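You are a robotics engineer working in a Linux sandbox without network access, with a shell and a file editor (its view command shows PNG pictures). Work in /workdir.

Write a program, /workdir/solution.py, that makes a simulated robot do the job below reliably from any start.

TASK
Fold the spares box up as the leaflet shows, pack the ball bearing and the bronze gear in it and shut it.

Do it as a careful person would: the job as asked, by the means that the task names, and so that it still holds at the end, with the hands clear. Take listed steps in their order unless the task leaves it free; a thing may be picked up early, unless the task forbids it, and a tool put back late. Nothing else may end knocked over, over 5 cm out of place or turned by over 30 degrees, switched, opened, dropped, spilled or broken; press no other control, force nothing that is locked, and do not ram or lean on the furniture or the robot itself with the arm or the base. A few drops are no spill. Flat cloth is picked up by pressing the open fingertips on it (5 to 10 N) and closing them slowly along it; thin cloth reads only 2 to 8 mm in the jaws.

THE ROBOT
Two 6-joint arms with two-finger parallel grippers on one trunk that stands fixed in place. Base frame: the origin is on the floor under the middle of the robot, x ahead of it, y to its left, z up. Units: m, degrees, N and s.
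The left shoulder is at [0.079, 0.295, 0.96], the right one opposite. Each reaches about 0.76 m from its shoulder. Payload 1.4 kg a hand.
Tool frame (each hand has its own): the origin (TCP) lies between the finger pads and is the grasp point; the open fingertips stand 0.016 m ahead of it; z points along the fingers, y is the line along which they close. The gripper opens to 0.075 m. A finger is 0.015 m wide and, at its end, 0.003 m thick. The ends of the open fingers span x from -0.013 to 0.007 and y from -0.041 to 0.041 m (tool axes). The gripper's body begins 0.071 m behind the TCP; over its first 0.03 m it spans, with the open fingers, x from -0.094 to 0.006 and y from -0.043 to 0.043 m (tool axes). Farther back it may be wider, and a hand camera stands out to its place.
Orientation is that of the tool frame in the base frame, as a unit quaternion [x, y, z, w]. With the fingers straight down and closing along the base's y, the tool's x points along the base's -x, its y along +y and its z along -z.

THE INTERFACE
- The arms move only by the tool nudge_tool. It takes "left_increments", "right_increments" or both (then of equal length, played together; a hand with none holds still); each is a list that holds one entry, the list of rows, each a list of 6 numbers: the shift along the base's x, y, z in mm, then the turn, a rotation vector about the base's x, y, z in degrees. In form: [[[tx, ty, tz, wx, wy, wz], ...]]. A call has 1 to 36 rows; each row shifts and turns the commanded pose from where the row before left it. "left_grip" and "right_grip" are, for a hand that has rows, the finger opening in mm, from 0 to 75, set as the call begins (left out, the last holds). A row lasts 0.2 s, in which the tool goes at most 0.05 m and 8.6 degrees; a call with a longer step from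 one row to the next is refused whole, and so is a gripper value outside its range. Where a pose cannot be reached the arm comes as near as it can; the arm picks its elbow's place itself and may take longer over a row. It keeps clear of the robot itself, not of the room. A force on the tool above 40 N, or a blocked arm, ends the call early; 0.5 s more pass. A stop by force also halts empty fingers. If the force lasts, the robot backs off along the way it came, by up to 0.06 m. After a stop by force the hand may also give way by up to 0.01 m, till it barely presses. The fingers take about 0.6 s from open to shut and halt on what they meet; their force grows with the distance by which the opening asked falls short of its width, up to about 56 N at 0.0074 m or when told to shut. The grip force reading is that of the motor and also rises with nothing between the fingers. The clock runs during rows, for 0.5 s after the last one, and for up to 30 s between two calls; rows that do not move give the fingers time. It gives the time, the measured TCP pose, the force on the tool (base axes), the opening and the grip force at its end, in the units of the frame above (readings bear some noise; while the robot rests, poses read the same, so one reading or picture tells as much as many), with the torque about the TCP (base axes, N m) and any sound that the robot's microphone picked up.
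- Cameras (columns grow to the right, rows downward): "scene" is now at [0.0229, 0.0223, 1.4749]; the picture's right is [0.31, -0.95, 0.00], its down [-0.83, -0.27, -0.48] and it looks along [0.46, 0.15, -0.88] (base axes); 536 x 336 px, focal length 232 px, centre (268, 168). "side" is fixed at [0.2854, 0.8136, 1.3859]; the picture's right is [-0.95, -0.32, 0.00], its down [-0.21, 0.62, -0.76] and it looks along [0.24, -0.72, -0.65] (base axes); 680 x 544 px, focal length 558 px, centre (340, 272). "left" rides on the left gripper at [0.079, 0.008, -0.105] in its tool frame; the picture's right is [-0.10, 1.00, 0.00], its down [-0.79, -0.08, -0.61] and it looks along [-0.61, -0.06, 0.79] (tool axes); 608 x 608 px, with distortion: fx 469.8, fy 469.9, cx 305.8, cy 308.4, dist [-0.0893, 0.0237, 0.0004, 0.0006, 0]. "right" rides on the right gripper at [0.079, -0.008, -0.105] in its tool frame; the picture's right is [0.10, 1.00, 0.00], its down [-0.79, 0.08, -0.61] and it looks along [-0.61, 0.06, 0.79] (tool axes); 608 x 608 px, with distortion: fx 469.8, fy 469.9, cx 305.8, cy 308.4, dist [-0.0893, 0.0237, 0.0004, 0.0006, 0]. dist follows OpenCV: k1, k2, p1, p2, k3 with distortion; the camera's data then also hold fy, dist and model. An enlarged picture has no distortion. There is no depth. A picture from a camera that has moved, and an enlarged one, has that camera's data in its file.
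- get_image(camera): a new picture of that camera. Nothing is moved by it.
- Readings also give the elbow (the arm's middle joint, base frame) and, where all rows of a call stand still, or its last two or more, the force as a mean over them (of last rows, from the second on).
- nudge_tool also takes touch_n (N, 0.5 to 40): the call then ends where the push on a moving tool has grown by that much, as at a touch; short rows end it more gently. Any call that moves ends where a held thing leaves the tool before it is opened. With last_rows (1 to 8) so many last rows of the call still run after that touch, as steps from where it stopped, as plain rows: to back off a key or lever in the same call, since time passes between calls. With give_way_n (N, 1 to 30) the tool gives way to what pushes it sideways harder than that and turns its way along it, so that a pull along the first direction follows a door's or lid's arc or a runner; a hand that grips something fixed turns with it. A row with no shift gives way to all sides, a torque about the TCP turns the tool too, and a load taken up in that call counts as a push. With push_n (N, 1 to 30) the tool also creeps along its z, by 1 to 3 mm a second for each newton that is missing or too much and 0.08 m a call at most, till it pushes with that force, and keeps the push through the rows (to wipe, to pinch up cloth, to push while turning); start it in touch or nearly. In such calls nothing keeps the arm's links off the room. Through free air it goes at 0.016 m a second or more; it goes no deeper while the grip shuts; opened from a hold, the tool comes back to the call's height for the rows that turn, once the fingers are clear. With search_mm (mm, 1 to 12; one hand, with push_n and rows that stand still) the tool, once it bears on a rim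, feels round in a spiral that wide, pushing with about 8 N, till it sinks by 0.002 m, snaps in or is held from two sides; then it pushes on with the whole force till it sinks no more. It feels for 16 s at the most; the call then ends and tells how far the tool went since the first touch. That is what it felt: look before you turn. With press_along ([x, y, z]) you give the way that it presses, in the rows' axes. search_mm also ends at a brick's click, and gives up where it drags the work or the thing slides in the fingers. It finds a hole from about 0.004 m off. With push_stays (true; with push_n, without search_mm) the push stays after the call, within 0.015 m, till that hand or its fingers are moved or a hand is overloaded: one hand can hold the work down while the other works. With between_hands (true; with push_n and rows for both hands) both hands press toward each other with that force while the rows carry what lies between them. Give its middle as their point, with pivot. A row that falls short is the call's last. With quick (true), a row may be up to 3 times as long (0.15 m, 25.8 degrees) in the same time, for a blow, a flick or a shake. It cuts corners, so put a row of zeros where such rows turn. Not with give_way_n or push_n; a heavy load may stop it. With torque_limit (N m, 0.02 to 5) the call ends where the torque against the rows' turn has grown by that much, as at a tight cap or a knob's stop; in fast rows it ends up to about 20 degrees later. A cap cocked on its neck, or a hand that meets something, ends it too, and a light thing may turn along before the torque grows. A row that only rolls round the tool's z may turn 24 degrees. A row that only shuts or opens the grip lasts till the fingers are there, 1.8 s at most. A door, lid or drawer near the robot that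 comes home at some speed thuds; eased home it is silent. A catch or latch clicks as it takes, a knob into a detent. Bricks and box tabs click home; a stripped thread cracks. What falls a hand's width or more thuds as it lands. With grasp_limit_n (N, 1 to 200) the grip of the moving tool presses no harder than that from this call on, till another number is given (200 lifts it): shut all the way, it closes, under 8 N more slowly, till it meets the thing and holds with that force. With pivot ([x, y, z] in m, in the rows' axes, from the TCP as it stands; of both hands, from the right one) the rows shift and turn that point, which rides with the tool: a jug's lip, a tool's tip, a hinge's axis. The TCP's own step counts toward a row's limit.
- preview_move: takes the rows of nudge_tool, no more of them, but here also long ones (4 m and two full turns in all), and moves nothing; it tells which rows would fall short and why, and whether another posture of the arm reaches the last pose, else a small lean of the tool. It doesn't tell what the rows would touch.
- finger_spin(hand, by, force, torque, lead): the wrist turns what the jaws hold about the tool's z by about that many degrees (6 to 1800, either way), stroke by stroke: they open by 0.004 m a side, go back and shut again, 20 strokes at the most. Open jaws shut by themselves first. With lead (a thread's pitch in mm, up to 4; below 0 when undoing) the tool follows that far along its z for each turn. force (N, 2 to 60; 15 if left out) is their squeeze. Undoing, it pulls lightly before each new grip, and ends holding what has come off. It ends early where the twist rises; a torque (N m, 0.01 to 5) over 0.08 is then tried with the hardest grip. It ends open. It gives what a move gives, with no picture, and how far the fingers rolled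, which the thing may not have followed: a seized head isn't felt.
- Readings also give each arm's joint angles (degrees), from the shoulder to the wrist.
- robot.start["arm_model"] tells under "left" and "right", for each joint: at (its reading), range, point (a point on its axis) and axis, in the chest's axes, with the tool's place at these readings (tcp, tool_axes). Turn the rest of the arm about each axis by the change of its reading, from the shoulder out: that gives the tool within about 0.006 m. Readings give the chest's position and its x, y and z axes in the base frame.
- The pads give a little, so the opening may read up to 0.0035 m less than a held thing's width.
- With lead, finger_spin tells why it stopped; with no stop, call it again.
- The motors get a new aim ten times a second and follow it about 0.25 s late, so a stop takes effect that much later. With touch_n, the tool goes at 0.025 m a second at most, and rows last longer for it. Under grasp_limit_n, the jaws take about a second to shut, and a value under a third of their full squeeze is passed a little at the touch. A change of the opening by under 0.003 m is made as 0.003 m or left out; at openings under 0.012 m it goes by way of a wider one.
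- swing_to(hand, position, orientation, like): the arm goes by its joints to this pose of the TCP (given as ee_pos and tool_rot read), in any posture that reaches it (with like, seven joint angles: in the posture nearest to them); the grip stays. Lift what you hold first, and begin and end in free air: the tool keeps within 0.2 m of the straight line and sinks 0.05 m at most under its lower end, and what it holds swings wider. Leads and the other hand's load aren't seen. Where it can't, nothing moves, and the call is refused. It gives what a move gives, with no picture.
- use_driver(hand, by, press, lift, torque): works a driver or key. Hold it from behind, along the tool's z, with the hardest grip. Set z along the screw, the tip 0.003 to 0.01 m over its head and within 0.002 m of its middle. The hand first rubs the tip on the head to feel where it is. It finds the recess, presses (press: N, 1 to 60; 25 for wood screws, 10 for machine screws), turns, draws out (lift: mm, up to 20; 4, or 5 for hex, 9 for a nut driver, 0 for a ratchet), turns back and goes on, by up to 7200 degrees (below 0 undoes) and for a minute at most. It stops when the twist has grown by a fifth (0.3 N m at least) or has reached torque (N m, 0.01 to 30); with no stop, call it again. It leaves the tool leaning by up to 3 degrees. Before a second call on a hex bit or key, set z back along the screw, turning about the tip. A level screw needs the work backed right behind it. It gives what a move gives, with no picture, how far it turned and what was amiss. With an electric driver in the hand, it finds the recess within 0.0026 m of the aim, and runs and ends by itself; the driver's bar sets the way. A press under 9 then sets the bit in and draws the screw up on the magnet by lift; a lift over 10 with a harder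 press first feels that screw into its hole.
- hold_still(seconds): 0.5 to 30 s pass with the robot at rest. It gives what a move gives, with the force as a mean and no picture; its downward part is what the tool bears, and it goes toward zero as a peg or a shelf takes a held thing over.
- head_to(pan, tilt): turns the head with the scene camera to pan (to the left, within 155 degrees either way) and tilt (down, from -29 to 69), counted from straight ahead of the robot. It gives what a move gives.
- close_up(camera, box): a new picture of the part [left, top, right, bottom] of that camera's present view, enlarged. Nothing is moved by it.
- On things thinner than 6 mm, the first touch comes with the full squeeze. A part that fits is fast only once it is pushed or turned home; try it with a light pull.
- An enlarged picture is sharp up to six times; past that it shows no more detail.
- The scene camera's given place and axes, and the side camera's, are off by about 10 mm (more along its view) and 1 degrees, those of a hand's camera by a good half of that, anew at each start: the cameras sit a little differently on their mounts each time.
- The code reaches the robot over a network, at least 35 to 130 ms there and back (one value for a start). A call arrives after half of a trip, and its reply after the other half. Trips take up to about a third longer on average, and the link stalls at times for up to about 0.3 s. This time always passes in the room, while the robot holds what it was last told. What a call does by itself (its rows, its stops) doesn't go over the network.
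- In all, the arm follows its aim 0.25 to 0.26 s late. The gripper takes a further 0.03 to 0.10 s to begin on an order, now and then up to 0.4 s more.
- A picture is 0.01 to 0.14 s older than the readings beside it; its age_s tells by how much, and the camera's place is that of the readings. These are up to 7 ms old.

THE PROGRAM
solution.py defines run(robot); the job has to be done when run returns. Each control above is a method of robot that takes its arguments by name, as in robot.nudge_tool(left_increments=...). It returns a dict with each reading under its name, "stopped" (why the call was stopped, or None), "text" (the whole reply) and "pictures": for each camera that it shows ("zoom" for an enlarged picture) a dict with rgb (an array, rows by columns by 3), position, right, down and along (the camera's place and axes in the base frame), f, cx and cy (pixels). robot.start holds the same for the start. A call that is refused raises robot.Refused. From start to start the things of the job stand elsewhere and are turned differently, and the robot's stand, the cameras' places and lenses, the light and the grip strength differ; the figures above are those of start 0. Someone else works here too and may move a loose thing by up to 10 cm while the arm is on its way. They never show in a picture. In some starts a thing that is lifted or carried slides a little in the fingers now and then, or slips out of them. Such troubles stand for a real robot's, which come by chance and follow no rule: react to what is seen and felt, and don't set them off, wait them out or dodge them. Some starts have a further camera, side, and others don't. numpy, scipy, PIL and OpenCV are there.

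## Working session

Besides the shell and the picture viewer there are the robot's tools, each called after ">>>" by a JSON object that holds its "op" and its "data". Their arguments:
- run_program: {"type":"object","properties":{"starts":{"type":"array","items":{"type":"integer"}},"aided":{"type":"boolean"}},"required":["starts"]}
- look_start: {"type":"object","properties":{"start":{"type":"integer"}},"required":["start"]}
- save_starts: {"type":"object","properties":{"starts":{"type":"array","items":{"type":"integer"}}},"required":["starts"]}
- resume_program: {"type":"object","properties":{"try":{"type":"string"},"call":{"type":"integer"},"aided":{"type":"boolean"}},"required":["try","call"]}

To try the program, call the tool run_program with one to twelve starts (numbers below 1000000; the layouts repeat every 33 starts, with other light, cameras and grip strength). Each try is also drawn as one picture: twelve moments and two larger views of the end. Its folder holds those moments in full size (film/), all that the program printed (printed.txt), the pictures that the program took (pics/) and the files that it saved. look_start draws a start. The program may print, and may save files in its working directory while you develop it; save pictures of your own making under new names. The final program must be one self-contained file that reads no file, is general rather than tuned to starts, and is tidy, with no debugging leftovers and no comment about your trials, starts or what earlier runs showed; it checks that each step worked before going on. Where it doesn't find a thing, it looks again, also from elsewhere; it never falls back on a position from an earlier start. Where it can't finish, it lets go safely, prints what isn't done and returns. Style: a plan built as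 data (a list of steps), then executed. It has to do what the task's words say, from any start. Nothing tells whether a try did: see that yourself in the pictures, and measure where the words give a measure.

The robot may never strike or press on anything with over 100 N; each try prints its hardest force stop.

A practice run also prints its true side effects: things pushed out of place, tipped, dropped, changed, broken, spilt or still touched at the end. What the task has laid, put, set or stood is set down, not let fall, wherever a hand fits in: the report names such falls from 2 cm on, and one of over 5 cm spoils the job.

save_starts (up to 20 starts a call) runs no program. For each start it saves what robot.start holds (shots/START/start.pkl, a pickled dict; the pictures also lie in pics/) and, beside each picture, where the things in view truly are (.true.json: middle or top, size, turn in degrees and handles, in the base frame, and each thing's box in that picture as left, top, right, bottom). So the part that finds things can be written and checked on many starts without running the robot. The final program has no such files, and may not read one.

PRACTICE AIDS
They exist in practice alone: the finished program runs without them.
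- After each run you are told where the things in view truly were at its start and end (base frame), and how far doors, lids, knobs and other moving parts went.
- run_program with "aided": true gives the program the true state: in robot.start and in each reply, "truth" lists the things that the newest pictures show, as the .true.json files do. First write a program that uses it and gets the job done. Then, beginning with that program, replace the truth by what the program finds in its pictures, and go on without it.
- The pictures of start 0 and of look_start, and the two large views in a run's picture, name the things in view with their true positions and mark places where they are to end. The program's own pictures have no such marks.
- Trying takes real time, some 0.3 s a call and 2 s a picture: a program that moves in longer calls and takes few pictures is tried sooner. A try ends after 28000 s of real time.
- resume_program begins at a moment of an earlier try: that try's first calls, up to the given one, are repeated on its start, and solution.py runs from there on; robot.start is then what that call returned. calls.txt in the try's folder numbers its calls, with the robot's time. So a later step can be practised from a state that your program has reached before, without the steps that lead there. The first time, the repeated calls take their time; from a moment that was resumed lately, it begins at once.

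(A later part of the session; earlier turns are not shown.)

```bash
cd /workdir; cat dev/h_job.py
```

```text
# ---------------------------------------------------------------- looking, and placing the work

# Poses from which a hand's camera sights the flat blank: shift along x and y, height, heading, lean along x and y.
SIGHTS = ((0, 0, 110, 20, -10, -10), (-20, 40, 70, 60, -10, -15), (10, -70, 80, -10, -15, 0), (-60, 0, 60, 90, 0, -15),
          (30, 0, 60, 90, -20, -20), (-40, -30, 60, -30, 0, 0), (-40, 0, 50, 30, 0, -10), (20, 30, 60, 10, -25, 10))
LATCHED = {"front wall": 89, "wall top": 92, "inner wall": 86} | dict.fromkeys(SIDES + FRONT_EARS, 89)
THINGS_ZONE = vec(200, -520, 0), vec(700, 60, 20)
# Where the box is best worked on: which point of its long axis, at which x, and pairs of its skew and that point's y.
Station = namedtuple("Station", "anchor x skews")
FLAT = Station(0, 410, ((25, 35), (0, 0), (-25, -35)))
TRAY = Station(0, 400, ((25, 35), (-25, -35)))
LID = Station(193, 400, ((32, 40), (-32, -40)))
SHUT = Station(0, 415, ((-10, -40),))


class Bench(Hands):
    """Keeps track of the box and the things by sight, and brings the box to where the hands can work on it."""

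    def __init__(self, rig):
        super().__init__(rig)
        self.tints, self.station, self.agreement, self.bent = None, None, 0, set()

    def survey(self, pan):
        """Find the flat blank, the things and the free table, and correct the head camera by the blank's known shape."""
        rig, flat = self.rig, Box((0, 0), 0)
        self.park(poses=AWAY)
        rig.turn_head(pan)
        self.tints = np.nanpercentile(Overhead(rig.scene, (330, -350), (600, 400), 4).tint, (25, 94))
        self.box = self.searched(rig.scene, flat, range(0, 360, 6))
        if self.locate_head():
            self.find_things()
            self.table = Table(rig.scene, self.tints, self.box, self.things.values())
        self.park()

    def searched(self, view, box, yaws):
        return Likeness(Overhead(view, (130, -450), (850, 650), 4), self.tints, box).placed(box, yaws)

    def close_view(self, *boxes):
        corners = np.concatenate([corners_of(box) for box in boxes])
        view = self.rig.scene_view(corners.min(0) - [25, 35, 0], corners.max(0) + [0, 35, 0])
        shadow = view.p + (corners - view.p) * view.p[2] / (view.p[2] - corners[:, 2:])
        return view, shadow.min(0) - 35, shadow.max(0) + 35

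    def outline(self):
        points, ways = outline_points()
        return self.box.centre + points @ rot_z(self.box.yaw).T, ways @ rot_z(self.box.yaw).T

    def locate_head(self):
        """Take the head camera's height and tilt from the flat blank; its place over the table and its heading stay."""
        scene, (view, low, high) = self.rig.scene, self.close_view(self.box)
        self.box = Likeness(Overhead(view, low, high), self.tints, self.box).refined(self.box, [], (2, 1))
        if locate_camera(view, *self.outline(), (self.box.centre - view.p) @ view.R, (12, 8, 4, 3, 3, 3)) is None:
            return False
        turn = -rotvec(view.R @ scene.R.T)[2]
        box = Box(scene.p + rot_z(turn) @ (self.box.centre - view.p), self.box.yaw + turn)
        scene.p, scene.R = view.p, view.R = vec(*scene.p[:2], view.p[2]), rot_z(turn) @ view.R
        likeness = Likeness(Overhead(view, low, high), self.tints, box)
        self.box = likeness.refined(box, [], (1, 0.5, 0.5))
        return likeness.agreement(self.box) > 0.35

    def look(self, expected):
        """See where the box is and how it is folded, after a move that was to leave it as expected. If it is not
        found there, search the table for it, and then once more with the hands out of the way."""
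        old, turn = self.box, wrap(expected.yaw - self.box.yaw)
        touched = [name for name in PANELS if expected.angles[name] != old.angles[name]]
        self.bent |= set(touched)
        most = {name: max(old.angles[name], expected.angles[name]) for name in PANELS}
        starts = [Box(expected.centre, expected.yaw, old.toward(expected, share).angles) for share in ((1, 0.5, 0) if touched else (1,))]
        fits = [self.fitted(starts, [old], np.arange(-9 - max(turn, 0), 10 - min(turn, 0), 3), touched, most)]
        for poses, enough in ((PARKED, 0.5), (AWAY, 0.44)):
            if max(fit[0] for fit in fits) < enough:
                self.park(poses=poses)
                found = self.searched(self.rig.scene_view(), starts[len(starts) // 2], old.yaw + np.arange(-90, 91, 6))
                fits.append(self.fitted([Box(found.centre, found.yaw, start.angles) for start in starts], [], range(-9, 10, 3), touched, most))
                self.park()
        self.agreement, self.box = max(fits, key=lambda fit: fit[0])
        if self.agreement < 0.36:
            raise Failed("the box cannot be made out")

    def fitted(self, starts, others, turns, touched, most):
        """The best fit to a new picture, from several guesses, and how well the picture bears it out."""
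        def loose(box):
            return [name for name in PANELS if name in self.bent and not (box.angles["front wall"] > 80 and name in LATCHED)]

        view, low, high = self.close_view(*starts, *others)
        coarse, fine = [Overhead(view, low, high, step) for step in (2, 1)]
        tints, fits = np.nanpercentile(fine.tint, (25, 94)), []
        for start in starts:
            likeness, free = Likeness(coarse, tints, start, self.things.values(), most), loose(start)
            box = max(start, likeness.placed(start, start.yaw + np.array(turns)), key=likeness.score)
            for names in (touched, free):
                box = likeness.scanned(likeness.refined(box, [], (1, 0.5)), [name for name in free if name in names])
            box = likeness.refined(box, free, (2, 1))
            fits.append((likeness.score(box) - 30 * len(fits), box, start))
        _, box, start = max(fits, key=lambda fit: fit[0])
        likeness, free = Likeness(fine, tints, start, self.things.values(), most), loose(box)
        box = box.folded(LATCHED if box.angles["front wall"] > 80 else {})
        box = likeness.refined(likeness.scanned(likeness.refined(box, free, (1, 1, 0.5)), free), free, (1, 0.5, 0.5))
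        return likeness.agreement(box), box

    def sees(self, name, view, low, high):
        return find_thing(view, name, np.nanpercentile(Overhead(view, low - 90, high + 90, 4).tint, (35, 94)), low, high)

    def find_things(self):
        """Look for both things where they were, round the box and all over the table, with the hands in two postures."""
        missing = list(THINGS)
        for poses in (AWAY, PARKED):
            self.park(poses=poses)
            zones = [(self.box.centre - [130, 130, 0], self.box.centre + [130, 130, 20])] * (self.table is not None and self.latched())
            for low, high in [THINGS_ZONE, *zones, (vec(200, -60, 0), vec(700, 380, 20))]:
                view = self.rig.scene_view(low, high)
                for name in list(missing):
                    if (place := find_thing(view, name, self.tints, low, high)) is not None:
                        self.things[name] = place + CARD * EZ * self.inside(place, 70)
                        missing.remove(name)
                if not missing:
                    return self.park()
        self.park()
        raise Failed("the " + " and the ".join(missing) + " cannot be seen")

    def inside(self, place, within):
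        return np.abs(rot_z(-self.box.yaw) @ (place - self.box.centre) - 3 * EY)[:2].max() < within

    def calibrate(self, poses):
        """Learn where the hands truly are from their cameras' pictures of the flat blank."""
        box, counts = self.box, {side: len(arm.sightings) for side, arm in self.rig.arms.items()}
        for (side, arm), way in zip(self.rig.arms.items(), (-1, 1)):
            axis = np.array([box.at("base", 0, y, 0) for y in range(-100, 201, 20)])
            anchor, views = axis[norm(axis - vec(420, -20 * way, 0)).argmin()], []
            for x, y, z, heading, *lean in poses:
                R = down(way * heading, vec(lean[0], way * lean[1], 0))
                places = anchor + vec(x, way * y, z) + np.outer((0, 40, 80, 120), unit((arm.points[0] - anchor) * [1, 1, 0]))
                ways = self.ways(side, [(places, R)] * 3, 75, [box] * 3, (), merit=vec(1, 0.8, 0.6, 0.4))
                if len(ways.score) and ways.score[0] > 0.2:
                    self.enter(side, ways.path(0)[0], 75)
                    self.rig.settle(side)
                    views.append(self.rig.hand_view(side))
                    self.rig.sight(side, views[-1], *self.outline())
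                    if len(views) >= 3 and arm.tips_seen is None:
                        self.rig.sight_fingertips(side, views)
                    arm.calibrate()
                    arm.goal = None
            self.park(side)
        self.look(box)
        if moved(box, self.box) > 3:
            for side, arm in self.rig.arms.items():
                del arm.sightings[counts[side]:]
                arm.calibrate()

    def calibrated(self, count):
        return all(len(arm.sightings) >= count and arm.tips_seen for arm in self.rig.arms.values())

    def clearance(self, box):
        points = box.points()
        return min([self.table.room(points).min()] + [norm((points - place)[:, :2]).min() - 30
                                                      for place in self.things.values() if not self.inside(place, 70)])

    def places(self, station):
        """Free places for the box, the likeliest first, and none too like an earlier one."""
        way = np.sign(cosd(self.box.yaw))
        skews = np.arange(-75, 76, 12.5) if self.standing() else [wrap(way * (self.box.yaw - 90) + 90)]
        x, y, skew = grid(range(340, 541, 15), range(-105, 106, 35), skews)
        yaw = 90 + way * (skew - 90)
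        centres = vecs(x, way * y, 0) - station.anchor * rot_z(yaw)[..., 1]
        cost = (np.abs(x - station.x) / 30 + np.min([np.abs(skew - a) / 15 + np.abs(y - b) / 70 for a, b in station.skews], 0)
                + norm(centres - self.box.centre) / 400 + np.abs(wrap(yaw - self.box.yaw)) / 90)
        cost[centres[:, 0] < self.table.front + 72] = np.inf
        while np.isfinite(cost[k := cost.argmin()]):
            box = Box(centres[k], yaw[k], self.box.angles)
            cost[k] = np.inf
            if self.clearance(box) > 14:
                cost += 2 * ((np.abs(x - x[k]) < 20) & (np.abs(y - y[k]) < 40) & (np.abs(skew - skew[k]) < 15))
                yield box

    def best_place(self, station, plan):
        """The place for the box at which a job rates best, with that rating."""
        here, best = self.box, (-9, self.box)
        try:
            for self.box in list(islice(self.places(station), 24)):
                best = max(best, (plan().score, self.box), key=lambda pair: pair[0])
                if best[0] > 0.85:
                    break
        finally:
            self.box = here
        return best

    def shift(self, target):
        """Slide the box to another place, in several goes if need be. It can only be turned by a standing side."""
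        for _ in range(5):
            here = self.box
            target = Box(target.centre, target.yaw if self.standing() else here.yaw, here.angles)
            if norm(target.centre - here.centre) < 10 and abs(wrap(target.yaw - here.yaw)) < 4:
                return
            least = min(self.clearance(here), 12) - 3
            for shares in ((1, 1), (1, 0.5), (0.5, 0.5), (1, 0), (0.5, 0), (0, 1), (0, 0.5)):
                goal = here.toward(target, *shares)
                if (moved(here, goal) > 8 and all(self.clearance(here.toward(goal, share)) > least for share in np.linspace(0.2, 1, 5))
                        and (choice := self.plan_slide(goal)).score > 0.2):
                    break
            else:
                return
            packed = any(self.inside(place, 70) for place in self.things.values())
            self.attempt(self.slide, choice)
            self.look(goal)
            if packed:
                self.find_things()
            if moved(here, self.box) < 4:
                return

    def attempt(self, act, choice):
        try:
            act(choice)
        except Failed as trouble:
            print("Trouble:", trouble)
            self.shun(choice)
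            self.withdraw()

    def prepared(self, plan, station):
        """The way to do a job, after bringing the box to a better place for it if that is needed."""
        for _ in range(3):
            fresh, self.station = station is not self.station, station
            choice = Choice() if fresh else plan()
            if choice.score > 0.65:
                return choice
            score, target = self.best_place(station, plan)
            if score < choice.score + 0.15:
                return choice
            self.shift(target)
        return plan()

    def aside(self, place):
        return place[1] < max(-375, self.table.end + 105)

    def aside_routes(self, name):
        """Ways for a thing to the free table at the right, low over the flat blank."""
        start, others = self.things[name], [place for other, place in self.things.items() if other != name]
        places = vecs(*grid(np.arange(max(self.table.front + 50, 290), 560, 20), range(-430, -330, 20)), 0)
        free = [place for place in places[np.argsort(norm(places - vec(340, -450, 0)))]
                if self.aside(place + 12 * EY) and self.table.room(place[None])[0] > 55 and all(norm(place - other) > 85 for other in others)]
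        return [[start, start + 26 * EZ, (start + place) / 2 + 26 * EZ, place + 26 * EZ, place] for place in free[:7:3]]

    def packing_routes(self, name):
        """Ways for a thing into the box: low over the table, straight or along the lid, and up only to pass the wall."""
        start, box = self.things[name], self.box
        others = [place for other, place in self.things.items() if other != name]
        places = [box.at("base", x, y, CARD) for y in (2, 24, -20) for x in (30, -30)]
        near = box.centre + unit((start - box.centre) * [1, 1, 0]) * min(150, norm(start - box.centre))
        lanes = [((start + near) / 2, near)] + [(box.at("base", x, 290, 0), box.at("base", x, 40, 0)) for x in (128, -128)
                                                if (start - box.centre) @ rot_z(box.yaw)[:, 1] > 120]
        low = 60 if norm(start - box.centre) < 150 else 26
        return [[start, start + low * EZ, far + low * EZ, near + low * EZ, near + 60 * EZ, place + 57 * EZ, place]
                for place in [place for place in places if all(norm(place - other) > 56.5 for other in others)][:2]
                for far, near in lanes if min(far[0], near[0]) > min(self.table.front + 15, start[0] - 1)]


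# ---------------------------------------------------------------- the plan

# A move is planned, and then done with that plan; it is to leave some creases at these angles.
Move = namedtuple("Move", "plan act angles station", defaults=(None, None))
# A step is tried till it is done. move gives the next move from the moves so far; first are steps to see to before each.
Step = namedtuple("Step", "title done move tries needed first", defaults=(True, ()))


def build_plan(bench):
    def angle(name):
        return bench.box.angles[name]

    def unplanned(act):
        return Move(lambda: Choice(1), lambda _: act())

    def pinch(name, station):
        angles = {name: angle(name) + 8} | ({"wall top": 1, "front wall": 1} if name == "inner wall" else {})
        return Move(partial(bench.plan_pinch, name), partial(bench.pinch, name), angles, station)

    def fold(name, top, dwell, rest, station):
        angles = {panel: -8 for panel in carried(name) if dwell > 1}
        return Move(partial(bench.plan_fold, name, top), partial(bench.fold, name, top, dwell), angles | {name: rest}, station)

    def fold_up(title, which, top, dwell, rest, least, station):
        """Pinch a flat panel till a finger fits under its edge, then fold it so far over that it springs back to rest."""
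        def move(past):
            name, pinched = which(), [move.act.func == bench.pinch for move in past]
            strokes = len(list(takewhile(bool, pinched[::-1])))
            low = strokes < 3 and bench.box.edge_height(name) < 12 - 1.2 * strokes
            if low or (past and not strokes and angle(name) < min(LOW_FOLD, least - 14)):
                return pinch(name, station)
            return fold(name, top + 5 * (bool(past) and angle(name) > least - 14), dwell, rest, station)

        return Step(f"fold the {title}", lambda: angle(which()) >= least, move, 14)

    def side(rank):
        return sorted(SIDES, key=lambda name: bench.box.crease(name)[0][0])[rank]

    def carry(name, routes, station):
        def act(choice):
            bench.attempt(partial(bench.take, name, partial(bench.sees, name)), choice)
            bench.find_things()

        return lambda past: Move(lambda: bench.plan_take(name, routes(name)), act, {}, station)

    def near_side_jobs():
        return min(bench.plan_pinch(side(0)), bench.plan_fold(side(0), 147), key=lambda choice: choice.score)._replace(side=None)

    def recalibrate(_):
        bench.locate_head()
        bench.calibrate(SIGHTS[1:])

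    def lid_jobs():
        lifted = bench.plan_lift()
        if lifted.score < 0.6:
            return lifted
        box, bench.box = bench.box, bench.box.folded({"back wall": 34})
        score, bench.box = bench.plan_shut().score, box
        return lifted._replace(score=min(lifted.score, max(score, 0.3)))

    ears = [Step(f"turn in the {name}", lambda name=name: angle(name) >= 78,
                 lambda past, name=name: Move(partial(bench.plan_ear, name), bench.fold_ear, {name: 90, PANELS[name][0]: 81}, TRAY), 4)
            for name in FRONT_EARS + BACK_EARS]
    upright = [Step(f"set the {name} upright", lambda name=name: angle(name) >= 85,
                    lambda past, name=name: fold(name, 97, 1, 89, TRAY), 2, False) for name in SIDES]
    inner = Step("bend the inner wall", lambda: bench.box.edge_height("inner wall") > 9, lambda past: pinch("inner wall", TRAY), 8)
    lift = Step("raise the back wall", lambda: angle("back wall") + angle("lid") / 2 >= 26,
                lambda past: Move(lid_jobs, bench.lift_lid, {"back wall": 34, "lid": 2}, SHUT), 4)
    shut = {"back wall": 89, "lid": 92, "lid flap": 86} | dict.fromkeys(BACK_EARS + WINGS, 90)
    return [
        Step("find the box and the parts", lambda: bench.table is not None,
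             lambda past: unplanned(lambda: bench.survey((0, 20, -15)[len(past)])), 3),
        Step("sight the blank with both hands", lambda: bench.calibrated(2),
             lambda past: unplanned(lambda: bench.calibrate(SIGHTS[3 * len(past) % 6:][:3])), 3),
        *[Step(f"put the {name} aside", lambda name=name: bench.aside(bench.things[name]), carry(name, bench.aside_routes, None), 4)
          for name in THINGS],
        Step("sight the blank in the middle", lambda: bench.station is not None and bench.calibrated(7),
             lambda past: Move(near_side_jobs, recalibrate, None, FLAT), 3),
        fold_up("near side", partial(side, 0), 147, 25, 88, 85, FLAT),
        fold_up("far side", partial(side, 1), 147, 25, 88, 85, TRAY),
        inner,
        *ears,
        Step("roll the front wall over the ears", bench.latched,
             lambda past: Move(bench.plan_roll, bench.roll, LATCHED, TRAY), 5, first=[*ears[:2], *upright, inner]),
        Step("press the tabs home", lambda: bench.rig.clicks >= 2,
             lambda past: Move(partial(bench.plan_seat, (0, 42, -42)[len(past)]), bench.seat, {}, TRAY), 3, False),
        *[fold_up(name, partial(str, name), 160, 22, 95, 86, LID) for name in WINGS],
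        fold_up("lid flap", lambda: "lid flap", 110, 1, 60, 48, LID),
        lift,
        *[Step(f"pack the {name}", lambda name=name: bench.inside(bench.things[name], 41), carry(name, bench.packing_routes, SHUT), 5)
          for name in THINGS],
        Step("shut the lid", lambda: angle("back wall") > 80 and angle("back wall") + angle("lid") > 173 and angle("lid flap") > 50,
             lambda past: Move(bench.plan_shut, bench.shut, shut, SHUT), 4),
    ]


def execute(bench, step):
    """Try a step till it is seen to be done. Tells whether it is."""
    past, bench.shunned = [], []
    while not step.done() and len(past) < step.tries:
        shunned = bench.shunned
        for earlier in step.first:
            execute(bench, earlier)
        move, bench.shunned = step.move(past), shunned
        past.append(move)
        choice = bench.prepared(move.plan, move.station) if move.station else move.plan()
        if choice.score <= 0:
            print("Trouble: no way was found to", step.title)
            break
        before = bench.box
        bench.attempt(move.act, choice)
        if move.angles is not None:
            bench.look(before.folded(move.angles))
        if move.angles and all(abs(bench.box.angles[name] - before.angles[name]) < 3 for name in move.angles):
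            bench.shun(choice)
    return step.done()


def run(robot):
    bench = Bench(Rig(robot))
    plan = build_plan(bench)
    try:
        while plan and (execute(bench, plan[0]) or not plan[0].needed):
            del plan[0]
    except (Failed, robot.Refused) as trouble:
        print("Trouble:", trouble)
        with suppress(Failed, robot.Refused):
            bench.withdraw()
    print("Not done: " + "; ".join(step.title for step in plan) if plan else "The box is folded, packed and shut.")
```

```bash
cd /workdir; sed -n 255,440p dev/g_ops.py
```

```text
        boxes = [self.box.toward(goal, share) for share in np.linspace(0, 1, 4)]
        if self.standing():
            return best_of(self.alone(lambda side: self.carries(side, name, boxes)) for name in self.standing())
        return self.alone(lambda side: self.drags(side, boxes))

    def slide(self, choice):
        rig, side, path = self.rig, choice.side, choice.path
        if self.standing():
            self.enter(side, path[0], 34)
            rig.go(side, path[1], within=1.5)
            rig.grip(side, 0, grasp_limit_n=200)
            rig.go(side, *path[2:-1], speed=70)
            rig.follow(side, path[-2:-1], most=2)
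            rig.go(side, path[-2])
            rig.grip(side, 26)
            rig.go(side, path[-1])
        else:
            self.enter(side, path[0], 75)
            rig.go(side, (path[1][0] + 7 * EZ, path[1][1]), within=2)
            rig.go(side, path[1][:2], path[1], speed=14)
            rig.go(side, *path[2:-1], speed=50)
            p, R, load = path[-2]
            for _ in range(2):
                behind = (p - rig.arms[side].pose()[0]) * [1, 1, 0]
                if norm(behind) > 4:
                    load = load + push(min(0.2, 3 / norm(behind)) * behind)
                    rig.go(side, (p, R, load))
            p, R = rig.arms[side].pose()
            rig.go(side, (p, R, push(-DRAG * EZ)), (p, R), (p + 8 * EZ, R), path[-1])
        self.park(side)

    # ---- picking a flat panel off the table

    @staticmethod
    def middle(name):
        return 13 * PANELS[name][2][0] * ("wing" in name)

    def pinch_holds(self, name):
        """Places along a crease, and level hands that close across it."""
        s, heading, lean = grid((0, 22, -22), (90, -90), (-8, -4, 0, 4, 8))
        level = self.box.crease(name)[1] @ rot(vecs(lean, 0, 0)) @ rot_z(heading) @ down(0)
        return s + self.middle(name), level, 1.2 - np.abs(lean) / 25 - np.abs(s) / 200

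    def pinches(self, side, name, top):
        s, level, merit = self.pinch_holds(name)
        ways = [spanning(self.box, name, s, level, angle, force) for angle, force in ((0, 14), (top / 2, 10), (top, 5))]
        boxes = [self.box.folded({name: angle}) for angle in (0, 0, top / 2, top, top / 2)]
        return self.ways(side, [backed(ways[0])] + ways + [backed(ways[0], 80)], span(name) + vec(10, 0, 0, 0, 20), boxes,
                         carried(name), merit=merit, keep=1)

    def tighten(self, side, least, steps):
        """Shut the jaws in their smallest steps till they squeeze."""
        arm = self.rig.arms[side]
        for _ in range(steps):
            if arm.squeeze < least:
                self.rig.grip(side, arm.opening - 3.05, rows=2)
        return arm.squeeze > 2

    def plan_pinch(self, name):
        """The more the hand can roll, the better. The choice's second part is that angle."""
        def rolled(top):
            choice = self.alone(lambda side: self.pinches(side, name, top))
            return choice._replace(score=min(choice.score + 0.3 * (choice.score > 0.3), (top - 10) / 36), second=top)

        return best_of(map(rolled, (52, 44, 38, 33, 28, 24)), 0.8)

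    def lift_edge(self, side, name, s, level, top):
        """Pinch a flat panel between a finger pressed on it and one at its edge, and turn it up."""
        rig, arm, gap = self.rig, self.rig.arms[side], span(name)

        def at(angle, force=0, **more):
            return spanning(self.box, name, s, level, angle, force, **more)

        rig.go(side, at(0, rise=max(4, self.box.edge_height(name)), shift=-3), within=1.5, grip=gap + 18, grasp_limit_n=200)
        with suppress(Failed):
            rig.go(side, at(0, shift=-3), at(0, 9, shift=-3), speed=12)
            for opening in gap + vec(12.6, 7.3, 2):
                rig.go(side, at(0, 9, shift=-5), grip=opening)
            shift = (arm.pose()[0] - at(0)[0]) @ self.box.crease(name)[1][:, 0]
            rig.go(side, at(0, 20, shift=shift), speed=12)
            held = self.tighten(side, 4, 3)
            for angle, force, least in ((2, 20, 11), (13, 19, 7), (28, 17, 5), (top, 27 - top / 3, 0)):
                if held:
                    rig.go(side, at(angle, force, shift=shift), speed=30)
                    held = self.tighten(side, least, 1)
        p, R = arm.pose()
        rig.go(side, (p + 3 * EZ, R), rest=1, grip=gap + 6)
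        rig.go(side, (p + 14 * EZ, R), at(0, rise=32), grip=gap + 10)

    def pinch(self, name, choice):
        s, level = [part[choice.number] for part in self.pinch_holds(name)[:2]]
        self.enter(choice.side, choice.path[0], span(name) + 18)
        self.lift_edge(choice.side, name, s, level, choice.second)
        self.rig.go(choice.side, choice.path[-1])
        self.park(choice.side)

    # ---- folding a panel over

    def folds(self, side, name, top):
        """Ways to push a panel whose edge is off the table over to this angle, and to let it come back."""
        R, s, start = HOLDS, self.middle(name), self.box.angles[name]
        if start < LOW_FOLD:
            start = np.clip(start, np.degrees(np.arcsin(10 / span(name))), 22)
        bite = min(span(name) * sind(start) - 1, 16)
        angles = [start, *np.linspace(start + 16, top, 2 + int((top - start) / 22)), 0.75 * top, SPRING * top - 15]
        boxes = [self.box.folded({name: angle}) for angle in angles]
        first, overhang = pushing(boxes[0], name, name, bite, s, R)
        ways = [(first[0] + 6 * self.box.crease(name)[1][:, 0], R)]
        for box, angle in zip(boxes[1:], angles[1:]):
            moment = 0.85 * bending(name, start, angle)
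            thrust = moment / span(name) / np.tan(np.radians(np.clip(angle + 12 - overhang, 20, 90)))
            ways.append(pushing(box, name, name, np.interp(angle, (55, 95), (bite, 13)), s, R, moment, thrust[:, None])[0])
        ways = [backed(ways[0])] + ways[:-2] + [way[:2] for way in ways[-2:]] + [backed(ways[-1], 60, 3)]
        return self.ways(side, ways, 0, boxes[:1] + boxes + [self.box.folded({name: SPRING * top})], carried(name),
                         merit=np.minimum(np.minimum(start + 8 - overhang, 3 * (bite - 3)) / 12, 1.3 - leaning(R) / 80))

    def plan_fold(self, name, top):
        parent, crease, out, _ = PANELS[name]
        depth = 130 if "side" in name else 122
        along = vec(-out[1], out[0])
        spots = [crease + (self.middle(name) + s) * along - far * vec(*out) for s in (0, 25, -25) for far in (depth, depth - 14)]
        boxes = [self.box, self.box.folded({name: 90})]
        return self.pair(lambda side: self.holds(side, spots, boxes, 17), lambda side: self.folds(side, name, top))

    def fold(self, name, top, dwell, choice):
        _, side, path, _, hold = choice
        rig = self.rig
        self.press(other(side), hold)
        self.enter(side, path[0], 0)
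        rig.go(side, path[1], within=1.5)
        for way in path[2:-3]:
            rig.follow(side, [way], speed=30, most=4)
        p, R, load = path[-4]
        inward, force = self.box.folded({name: top}).panel(name)[1][:, 2], load
        for _ in range(5 * (dwell > 1)):
            behind = (p - rig.arms[side].pose()[0]) @ inward
            if behind > 1:
                force = force + push(min(0.3 * behind, 2) * inward)
                rig.follow(side, [(p, R, force)], most=5)
        rig.go(side, (p, R, 0.6 * force))
        rig.wait(dwell)
        rig.arms[side].trim = np.zeros(6)
        rig.go(side, *path[-3:])
        self.park(side)
        self.lift(other(side), hold)

    # ---- the ears and the front wall

    def ear_sweeps(self, side, name, top):
        """Ways to push an ear round with the shut fingers, so low down at first that its wall stays as it is."""
        wall, start = PANELS[name][0], self.box.angles[name]
        angles = [start - 14, *np.linspace(start + 16, top, 6), 0.8 * top, SPRING * top - 14]
        boxes = [self.box.folded({name: angle, wall: self.box.angles[wall] + 14 * min(cosd(angle), 0)}) for angle in angles]
        ways, merit, length = [], [1.3 - leaning(HOLDS) / 100], extent(name)[0]
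        above = [(55 * box.panel(wall)[1][:, 0]) for box in (boxes[0], boxes[-1])]
        for box, angle in zip(boxes, angles):
            origin, axes = box.panel(name)
            up = np.sign(axes[2, 1])
            r, h, n = np.moveaxis(FINGER_SKIN @ (inverse(HOLDS) @ axes).astype(np.float32), -1, 0)
            r, h = r + length - 11, h * up + 10
            lead = n - 2 * np.max([r - length, h - 43, 0.9 * (h - 33) + 0.45 * (r - length), 0 * r], 0)
            weight = np.exp(lead - lead.max(1, keepdims=True))
            r, h = [(part * weight).sum(1) / weight.sum(1) for part in (r, h)]
            p = origin + vecs(length - 11, -13 * up, -CARD / 2 - lead.max(1)) @ axes.T
            p += np.maximum(8 - p[:, 2:] - lowest_corner(HOLDS)[:, 2:], 0) * up * axes[:, 1]
            ways.append((p, HOLDS, push(85 / r[:, None] * axes[:, 2] * (0 < len(ways) < 7))))
            merit += [(r - 22) / 10, (0.85 - h / r * cosd(max(angle, 0))) / 0.3]
        return self.ways(side, [(ways[0][0] + above[0], HOLDS)] + ways + [(ways[-1][0] + above[1], HOLDS)], 0,
                         [self.box] * 2 + boxes[1:] + [self.box.folded({name: SPRING * top})], [name] + carried("front wall"),
                         merit=np.min(merit, 0))

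    def plan_ear(self, name):
        spots = [(x, -np.sign(PANELS[name][1][1]) * far) for x in (0, 40, -40) for far in (40, 100)]
        return self.pair(lambda side: self.holds(side, spots, [self.box]), lambda side: self.ear_sweeps(side, name, 145))

    def fold_ear(self, choice):
        _, side, path, _, hold = choice
        rig = self.rig
        self.press(other(side), hold)
        self.enter(side, path[0], 0)
        rig.settle(side, within=2.5)
        rig.go(side, path[1], within=2)
        for way in path[2:-3]:
            rig.follow(side, [way], most=3)
        rig.wait(15)
        rig.arms[side].trim = np.zeros(6)
```

```bash
cd /workdir; cat dev/d_rig.py; cat dev/driver.py; cat dev/cfg.py
```

```text
# ---------------------------------------------------------------- motion

NO_LOAD = np.zeros(6)
EASE = vec(0.35, 0.1, 0.02, 0)         # what is left of a move's last step after each of its closing rows


def push(force, offset=np.zeros(3)):
    """The load of a force that acts at this offset from the middle of the fingertips."""
    force, offset = np.broadcast_arrays(force, offset)
    return np.concatenate([force, cross(offset, force)], -1)


def hand_axes(fingers, x):
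    """Tool axes with the fingers along one direction and the camera's side toward another."""
    z = unit(fingers)
    x = unit(x - z * dot(z, x)[..., None])
    return np.stack(np.broadcast_arrays(x, cross(z, x), z), -1)


def down(heading, lean=(0, 0, 0)):
    """Fingers down, their broad back toward this heading; lean is the angle and way by which the wrist leans over."""
    return rot(np.cross(EZ, lean)) @ rot_z(heading) @ np.diag([-1.0, 1, -1])


class Rig:
    """Moves the hands along true poses, and takes pictures."""

    def __init__(self, robot):
        self.robot = robot
        self.arms = {side: Arm(robot.start, side) for side in HANDS}
        self.scene = None
        self.reply = robot.start
        self.clicks = 0

    def send(self, commands, grips=None, **options):
        """Play joint commands, given for each hand as lists of equal length."""
        for side, gap in (grips or {}).items():
            self.arms[side].opening = gap
        rows = {side: [] for side in commands}
        for step in zip(*commands.values()):
            starts = [self.arms[side].command for side in commands]
            whole = np.array([self.arms[side].row_to(q) for side, q in zip(commands, step)])
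            parts = int(max(np.linalg.norm(whole[:, :3], axis=1).max() / 45, np.linalg.norm(whole[:, 3:], axis=1).max() / 8)) + 1
            for side, q0, q1 in zip(commands, starts, step):
                self.arms[side].command = q0
                rows[side] += [self.arms[side].row_to(q0 + (q1 - q0) * (i + 1) / parts).tolist() for i in range(parts)]
        for first in range(0, len(rows[side]), 36):
            call = {side + "_increments": [part[first:first + 36]] for side, part in rows.items()}
            call.update({side + "_grip": float(gap) for side, gap in (grips or {}).items()})
            reply = self.robot.nudge_tool(**call, **options)
            self.note(reply)
            short = [line for line in reply["text"].split("\n") if "out of reach" in line]
            if reply["stopped"] or short:
                self.stopped(commands, str(reply["stopped"] or short[0]))

    def stopped(self, moving, reason):
        """A stop puts the commands where the hands are. After a slip the hand that stood still presses on as it did."""
        slipped = "left the tool" in reason
        before = {side: [arm.command] for side, arm in self.arms.items() if side not in moving and slipped}
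        for side, arm in self.arms.items():
            if side in moving or self.reply["stopped"]:
                arm.command, arm.exact = arm.q.copy(), False
                if side not in before:
                    arm.wanted, arm.offset, arm.give, arm.goal = arm.q.copy(), np.zeros(6), np.zeros(6), None
        if before:
            self.send(before)
        raise (Slipped if slipped else Failed)("a move was stopped: " + reason)

    def renew(self, side):
        """Tell the robot outright where a hand in free air is to be, so that its command is known again."""
        arm = self.arms[side]
        p, R = arm.chain(arm.command)[:2]
        self.note(self.robot.swing_to(hand=side, position=((p - R @ TIP + TABLE * EZ) / 1000).tolist(),
                                      orientation=Rotation.from_matrix(R).as_quat().tolist()))
        arm.exact = True

    def note(self, reply):
        for arm in self.arms.values():
            arm.read(reply)
        self.reply = reply
        self.clicks += sum(line.count("click") for line in reply["text"].split("\n") if "heard" in line)

    def wait(self, seconds):
        self.note(self.robot.hold_still(seconds=seconds))

    def move(self, paths, speed=150, grips=None, rest=0, **options):
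        """Lead hands through waypoints (place, axes[, force]) together, at this speed in mm/s."""
        commands = {side: [] for side in paths}
        now = {side: self.arms[side].goal or (*self.arms[side].pose(), NO_LOAD) for side in paths}
        steps = {side: [] for side in paths}
        legs = list(zip(*paths.values()))
        for ways in legs:
            last = ways is legs[-1]
            ways = {side: (*way, NO_LOAD)[:3] for side, way in zip(paths, ways)}
            turns = {side: rotvec(ways[side][1] @ now[side][1].T) for side in paths}
            count = 1 + int(max(max(np.linalg.norm(ways[side][0] - now[side][0]) / (0.2 * speed),
                                    np.linalg.norm(turns[side]) / 7,
                                    np.linalg.norm((ways[side][2] - now[side][2])[:3]) / 4) for side in paths))
            for side in paths:
                (p0, R0, f0), (p1, _, f1) = now[side], ways[side]
                for t in np.r_[np.arange(1, count), count - (EASE if last else EASE[-1:])] / count:
                    q = self.arms[side].solve(p0 + t * (p1 - p0), rot(t * turns[side]) @ R0)
                    if self.arms[side].margin(q) < 1.5:
                        raise Failed(f"the {side} hand cannot reach {np.round(p1)}")
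                    steps[side].append((q, f0 + t * (f1 - f0)))
            now = ways
        for side in paths:
            arm = self.arms[side]
            commands[side] = [arm.aim(q, force) for q, force in steps[side]]
            commands[side] += commands[side][-1:] * rest
            arm.goal = now[side]
        self.send(commands, grips, **options)

    def settle(self, side, within=1.2):
        """Correct a hand that is in free air till it reads at its goal. It does not press on where it meets something."""
        arm = self.arms[side]
        arm.learn_sag()
        before = np.inf
        for _ in range(6):
            miss = arm.pose()[0] - arm.goal[0]
            if norm(miss) < within or (arm.force @ unit(miss) > 13 and norm(miss) > before - 1):
                break
            before = norm(miss)
            q0, q1 = arm.command, arm.correct(arm.solve(*arm.goal[:2]))
            self.send({side: [q0 + (q1 - q0) * t for t in (0.75, 0.93, 1)]})
        arm.wanted, arm.offset = arm.q.copy(), arm.command - arm.q
        if norm(arm.pose()[0] - arm.goal[0]) > 9:
            raise Failed(f"something is in the way of the {side} hand")

    def go(self, side, *ways, speed=150, grip=None, within=None, rest=0, **options):
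        self.move({side: list(ways)}, speed, None if grip is None else {side: grip}, rest, **options)
        if within:
            self.settle(side, within=within)

    def follow(self, side, ways, speed=60, most=8, **options):
        """Lead a hand against a resistance, pushing harder where it stays behind, by up to about this many newtons."""
        for way in ways:
            self.go(side, way, speed=speed, **options)
            self.press_on(side, most)

    def press_on(self, side, most):
        arm = self.arms[side]
        arm.trim = arm.trim + 0.65 * (arm.wanted - arm.q)
        arm.trim *= min(1, 5 * most / (norm(arm.chain(arm.q + arm.trim)[0] - arm.chain(arm.q)[0]) + 0.01))

    def travel(self, goals, grips=None):
        """Take hands through free air to these postures, all joints turning evenly."""
        starts = {side: self.arms[side].wanted for side in goals}
        count = 3 + int(max(np.abs(goals[side] - starts[side]).max() for side in goals) / 6)
        commands = {}
        for side, q in goals.items():
            arm = self.arms[side]
            arm.trim, arm.goal = np.zeros(6), (*arm.true_chain(q)[:2], NO_LOAD)
            commands[side] = [arm.aim(starts[side] + t * (q - starts[side]), NO_LOAD)
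                              for t in np.r_[np.arange(1, count), count - EASE] / count]
        self.send(commands, grips)

    def grip(self, side, gap, rows=3, **options):
        self.send({side: [self.arms[side].command] * rows}, {side: gap}, **options)

    def turn_head(self, pan):
        self.note(self.robot.head_to(pan=pan, tilt=60))
        self.scene = View(self.robot.get_image(camera="scene")["pictures"]["scene"])

    def scene_view(self, low=None, high=None):
        """A picture from the head, placed where the camera truly is: the whole, or enlarged on a part of the room."""
        if low is None:
            view = View(self.robot.get_image(camera="scene")["pictures"]["scene"])
        else:
            size = vec(*self.scene.rgb.shape[1::-1])
            pixels = self.scene.project(np.array(list(product(*zip(low, high)))))
            part = np.r_[np.clip(pixels.min(0), 0, size - 30), np.clip(pixels.max(0), 30, size)]
            view = View(self.robot.close_up(camera="scene", box=part.astype(int).tolist())["pictures"]["zoom"])
        view.p, view.R = self.scene.p, self.scene.R
        return view

    def hand_view(self, side):
        """A picture of a hand's camera, placed where the camera truly is."""
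        arm = self.arms[side]
        view = View(self.robot.get_image(camera=side)["pictures"][side])
        view.q = arm.joints_of(view)
        view.p, view.R = arm.camera_pose(view.q)
        return view

    def sight(self, side, view, points, ways):
        """Learn the arm's errors from a picture of a known outline."""
        arm = self.arms[side]
        spread = locate_camera(view, points, ways, arm.camera[1].T @ -arm.camera[0])
        if spread is None:
            return False
        spread = 4 * spread + np.diag([0.7 ** 2] * 3 + [0.2 ** 2] * 3)
        arm.sightings.append((view.q, view.p, view.R, np.linalg.cholesky(np.linalg.inv(spread)).T))
        return True

    def sight_fingertips(self, side, views):
        arm = self.arms[side]
        corners = np.array([[6, way * (arm.gap / 2 + 1.4), 0] for way in (-1, 1)])
        offset, turn = arm.mount()
        pixels = find_fingertips(views, views[0].pixels((corners - offset) @ turn))
        if pixels is not None:
            arm.tips_seen = views[0], corners, pixels
        return pixels is not None




import traceback
RESUME=None; STOP=None; FILM=(); PATCH=None; QUIT=None; LIMIT=2600
class Quit(BaseException): pass
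filming=None
cv2.setNumThreads(1)
def stamp(b): return '%4d %4.0f w%4.0f'%(b.rig.robot.n,b.rig.robot.clock,time.time()-T0)
def fn_name(f):
    a=''
    while hasattr(f,'func'): a=' '.join(SHORT.get(x,str(x)) for x in f.args if isinstance(x,(str,int,float))); f=f.func
    return f.__name__+' '+a
def compare(b,tag=''):
    spy=b.rig.robot; box=b.box; t=truth_box(spy) if spy.T else None
    o=['   box (%.0f %.0f %.0f)'%(*box.centre[:2],box.yaw)]
    if t: o.append('d(%.1f %.1f %.1f)'%(*(box.centre-t.centre)[:2],wrap(box.yaw-t.yaw)))
    tb=spy.T.get('spares box')
    if tb and tb['tilt']: o.append('TILT %s'%tb['tilt'])
    for k,v in SHORT.items():
        tr=spy.T.get('spares box '+k); a=box.angles[k]
        if tr:
            if (abs(tr['now'])>1.5 or abs(a)>1.5) and not (b.latched() and k in LATCHED and abs(tr['now']-a)<5): o.append('%s %.0f/%.0f%s%s'%(v,a,tr['now'],'' if 'spares box '+k in spy.fresh else '?','!' if abs(a-tr['now'])>8 else ''))
        elif abs(a)>1.5: o.append('%s %.0f'%(v,a))
    log(stamp(b),*o,'ag %.2f'%b.agreement,tag)
def wrapm(cls,name):
    old=getattr(cls,name)
    def deco(f):
        setattr(cls,name,lambda s,*a,**k: f(old,s,*a,**k)); return f
    return deco
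def snap(b,name,cam='side'):
    try: p=b.rig.robot.get_image(camera=cam)['pictures'][cam]
    except Exception: p=b.rig.robot.get_image(camera='scene')['pictures']['scene']
    cv2.imwrite(name+'.jpg',np.asarray(p['rgb'])[:,:,::-1])
@wrapm(Bench,'close_view')
def _(old,s,*boxes):
    r=old(s,*boxes); s.rig.robot.view=r; return r
@wrapm(Bench,'look')
def _(old,s,expected,*a,**k):
    t=time.process_time(); spy=s.rig.robot; before=s.box
    try: old(s,expected,*a,**k)
    finally:
        if QUIT and QUIT(s): s.quit=True
        compare(s,'%.1fs'%(time.process_time()-t)); v=spy.view[0]; tb=truth_box(spy) if spy.T else None
        cv2.imwrite('v%04d.png'%spy.n,v.rgb[:,:,::-1]); desc_=lambda b: b and (b.centre,b.yaw,b.angles)
        pickle.dump(({k:x for k,x in v.__dict__.items() if k not in('rgb','smooth')},desc_(before),desc_(expected),desc_(s.box),desc_(tb),s.things),open('v%04d.pkl'%spy.n,'wb'))
@wrapm(Bench,'find_things')
def _(old,s,*a,**k):
    old(s,*a,**k); T=s.rig.robot.T
    log(stamp(s),'   things',*['%s %s'%(n[-4:],p.round())+(' d%s'%(p-to_world(T[n]['centre'])+THINGS[n][1]/2*EZ).round() if n in T else '') for n,p in s.things.items()])
@wrapm(Bench,'locate_head')
def _(old,s):
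    r=old(s); compare(s,'head %s'%r); return r
@wrapm(Bench,'calibrate')
def _(old,s,*a):
    old(s,*a); log(stamp(s),'   sightings',[(len(a.sightings),a.tips_seen is not None) for a in s.rig.arms.values()],'front %.0f'%s.table.front)
@wrapm(Bench,'best_place')
def _(old,s,station,plan):
    t=time.process_time(); r=old(s,station,plan); log(stamp(s),'   place %.2f (%.0f %.0f %.0f) %.0fs'%(r[0],*r[1].centre[:2],r[1].yaw,time.process_time()-t)); return r
@wrapm(Bench,'attempt')
def _(old,s,act,*a):
    def f(*a):
        c=a[-1]
        if c.side: log(stamp(s),'  >',fn_name(act),'%.2f'%c.score,c.side[0].upper(),desc(c.path),'' if c.second is None else c.second if np.isscalar(c.second) else '| '+desc(c.second))
        global filming
        if s.rig.robot.clock>LIMIT or getattr(s,'quit',0): raise Quit()
        if any(fn_name(act).startswith(x) for x in FILM): keep(s,None); filming=s,c.side
        try: act(*a)
        except Failed as e:
            log(stamp(s),'   TROUBLE',e,[(x.name,x.lineno) for x in traceback.extract_tb(e.__traceback__) if x.name not in('f','<lambda>','go','move','send','stopped')]); snap(s,'t%04d'%s.rig.robot.n); raise
        finally: filming=None
    old(s,f,*a)
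def frame(tag,sides):
    b,side=filming; rig=b.rig; spy=rig.robot; Rb=rot_z(b.box.yaw); o=[]; cam=FILM_CAM or side
    pic=spy.get_image(camera=cam)['pictures'][cam]; name='f%04d'%spy.n; cv2.imwrite(name+'.jpg',np.asarray(pic['rgb'])[:,:,::-1])
    for h in sides:
        a=rig.arms[h]; p,R=a.pose(); e=p-a.goal[0] if a.goal else p*0
        o.append('%s p%s e%s r%s F%s g%.1f s%.0f'%(h[0].upper(),(p-b.box.centre)@Rb,e@Rb,(rotvec(R@a.goal[1].T)@Rb).round() if a.goal else '',(tipforce(a)@Rb).round(),a.gap,a.squeeze))
    log('    ',name,tag,*o,' '.join('%s %.0f'%(v,spy.T['spares box '+k]['now']) for k,v in SHORT.items() if v in WATCH and 'spares box '+k in spy.fresh))
FILM_CAM=None; WATCH=('FW','TOP','IW','RFE','LFE','RS','LS')
for nm in('follow','grip'):
    @wrapm(Rig,nm)
    def _(old,s,side,*a,nm=nm,**k):
        try: old(s,side,*a,**k)
        finally:
            if filming: frame(nm[0],[side])
@wrapm(Rig,'settle')
def _(old,s,side,*a,**k):
    try: old(s,side,*a,**k)
    except Failed:
        a=s.arms[side]; log('   settle miss',a.pose()[0]-a.goal[0],'at',a.goal[0],'force',a.force,'tip',tipforce(a)); raise
    if filming and filming[1]==side: frame('s',[side])
_execute=execute
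def execute(bench,step,*a):
    if not step.done(): log(stamp(bench),'==',step.title)
    r=_execute(bench,step,*a)
    if not r: log(stamp(bench),'NOT DONE',step.title)
    return r
def keep(bench,k):
    views=[v for v in [bench.rig.scene]+[a.tips_seen[0] for a in bench.rig.arms.values() if a.tips_seen] if v]
    for v in views[1:]: v.rgb=v.smooth=None
    st,rp=bench.station,bench.rig.reply; bench.station=st and tuple(st); bench.rig.reply=None
    save((bench,k),bench.rig,'k%04d'%bench.rig.robot.n); bench.station,bench.rig.reply=st,rp
def run(robot):
    log('wall',time.strftime('%X'))
    if RESUME:
        (bench,k),spy=load('/workdir/runs/'+RESUME+'.pkl',robot); bench.rig.robot=spy; bench.rig.reply=robot.start
        bench.station=next((s for s in(FLAT,TRAY,LID,SHUT) if bench.station and s[0]==bench.station[0] and len(s[2])==len(bench.station[2])),None)
        if PATCH:
            call,k=PATCH; spy.n=call; d=pickle.load(open('/workdir/runs/%s/v%04d.pkl'%(RESUME.split('/')[0],call),'rb')); bench.box=Box(*d[3]); bench.things=d[5]
            bench.rig.note(robot.start)
            for a in bench.rig.arms.values(): a.exact=False
            bench.park()
    else: bench,k=Bench(Rig(Spy(robot))),0
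    plan=build_plan(bench)
    if isinstance(k,str): k=[s.title for s in plan].index(k)
    try:
        for step in plan[k:]:
            if STOP and STOP in step.title: break
            if not step.done(): keep(bench,step.title)
            if not execute(bench,step) and step.needed: break
        else: log('ALL DONE')
    except Quit: log('QUIT')
    except Exception: log(traceback.format_exc()[-1200:])
    keep(bench,step.title); snap(bench,'end'); log(stamp(bench),bench.rig.robot.state()); log('wall',time.strftime('%X'))
FILM=('roll','shut'); LIMIT=2500; WATCH=('FW','TOP','IW','BW','LID','FLAP','RW','LW')
```

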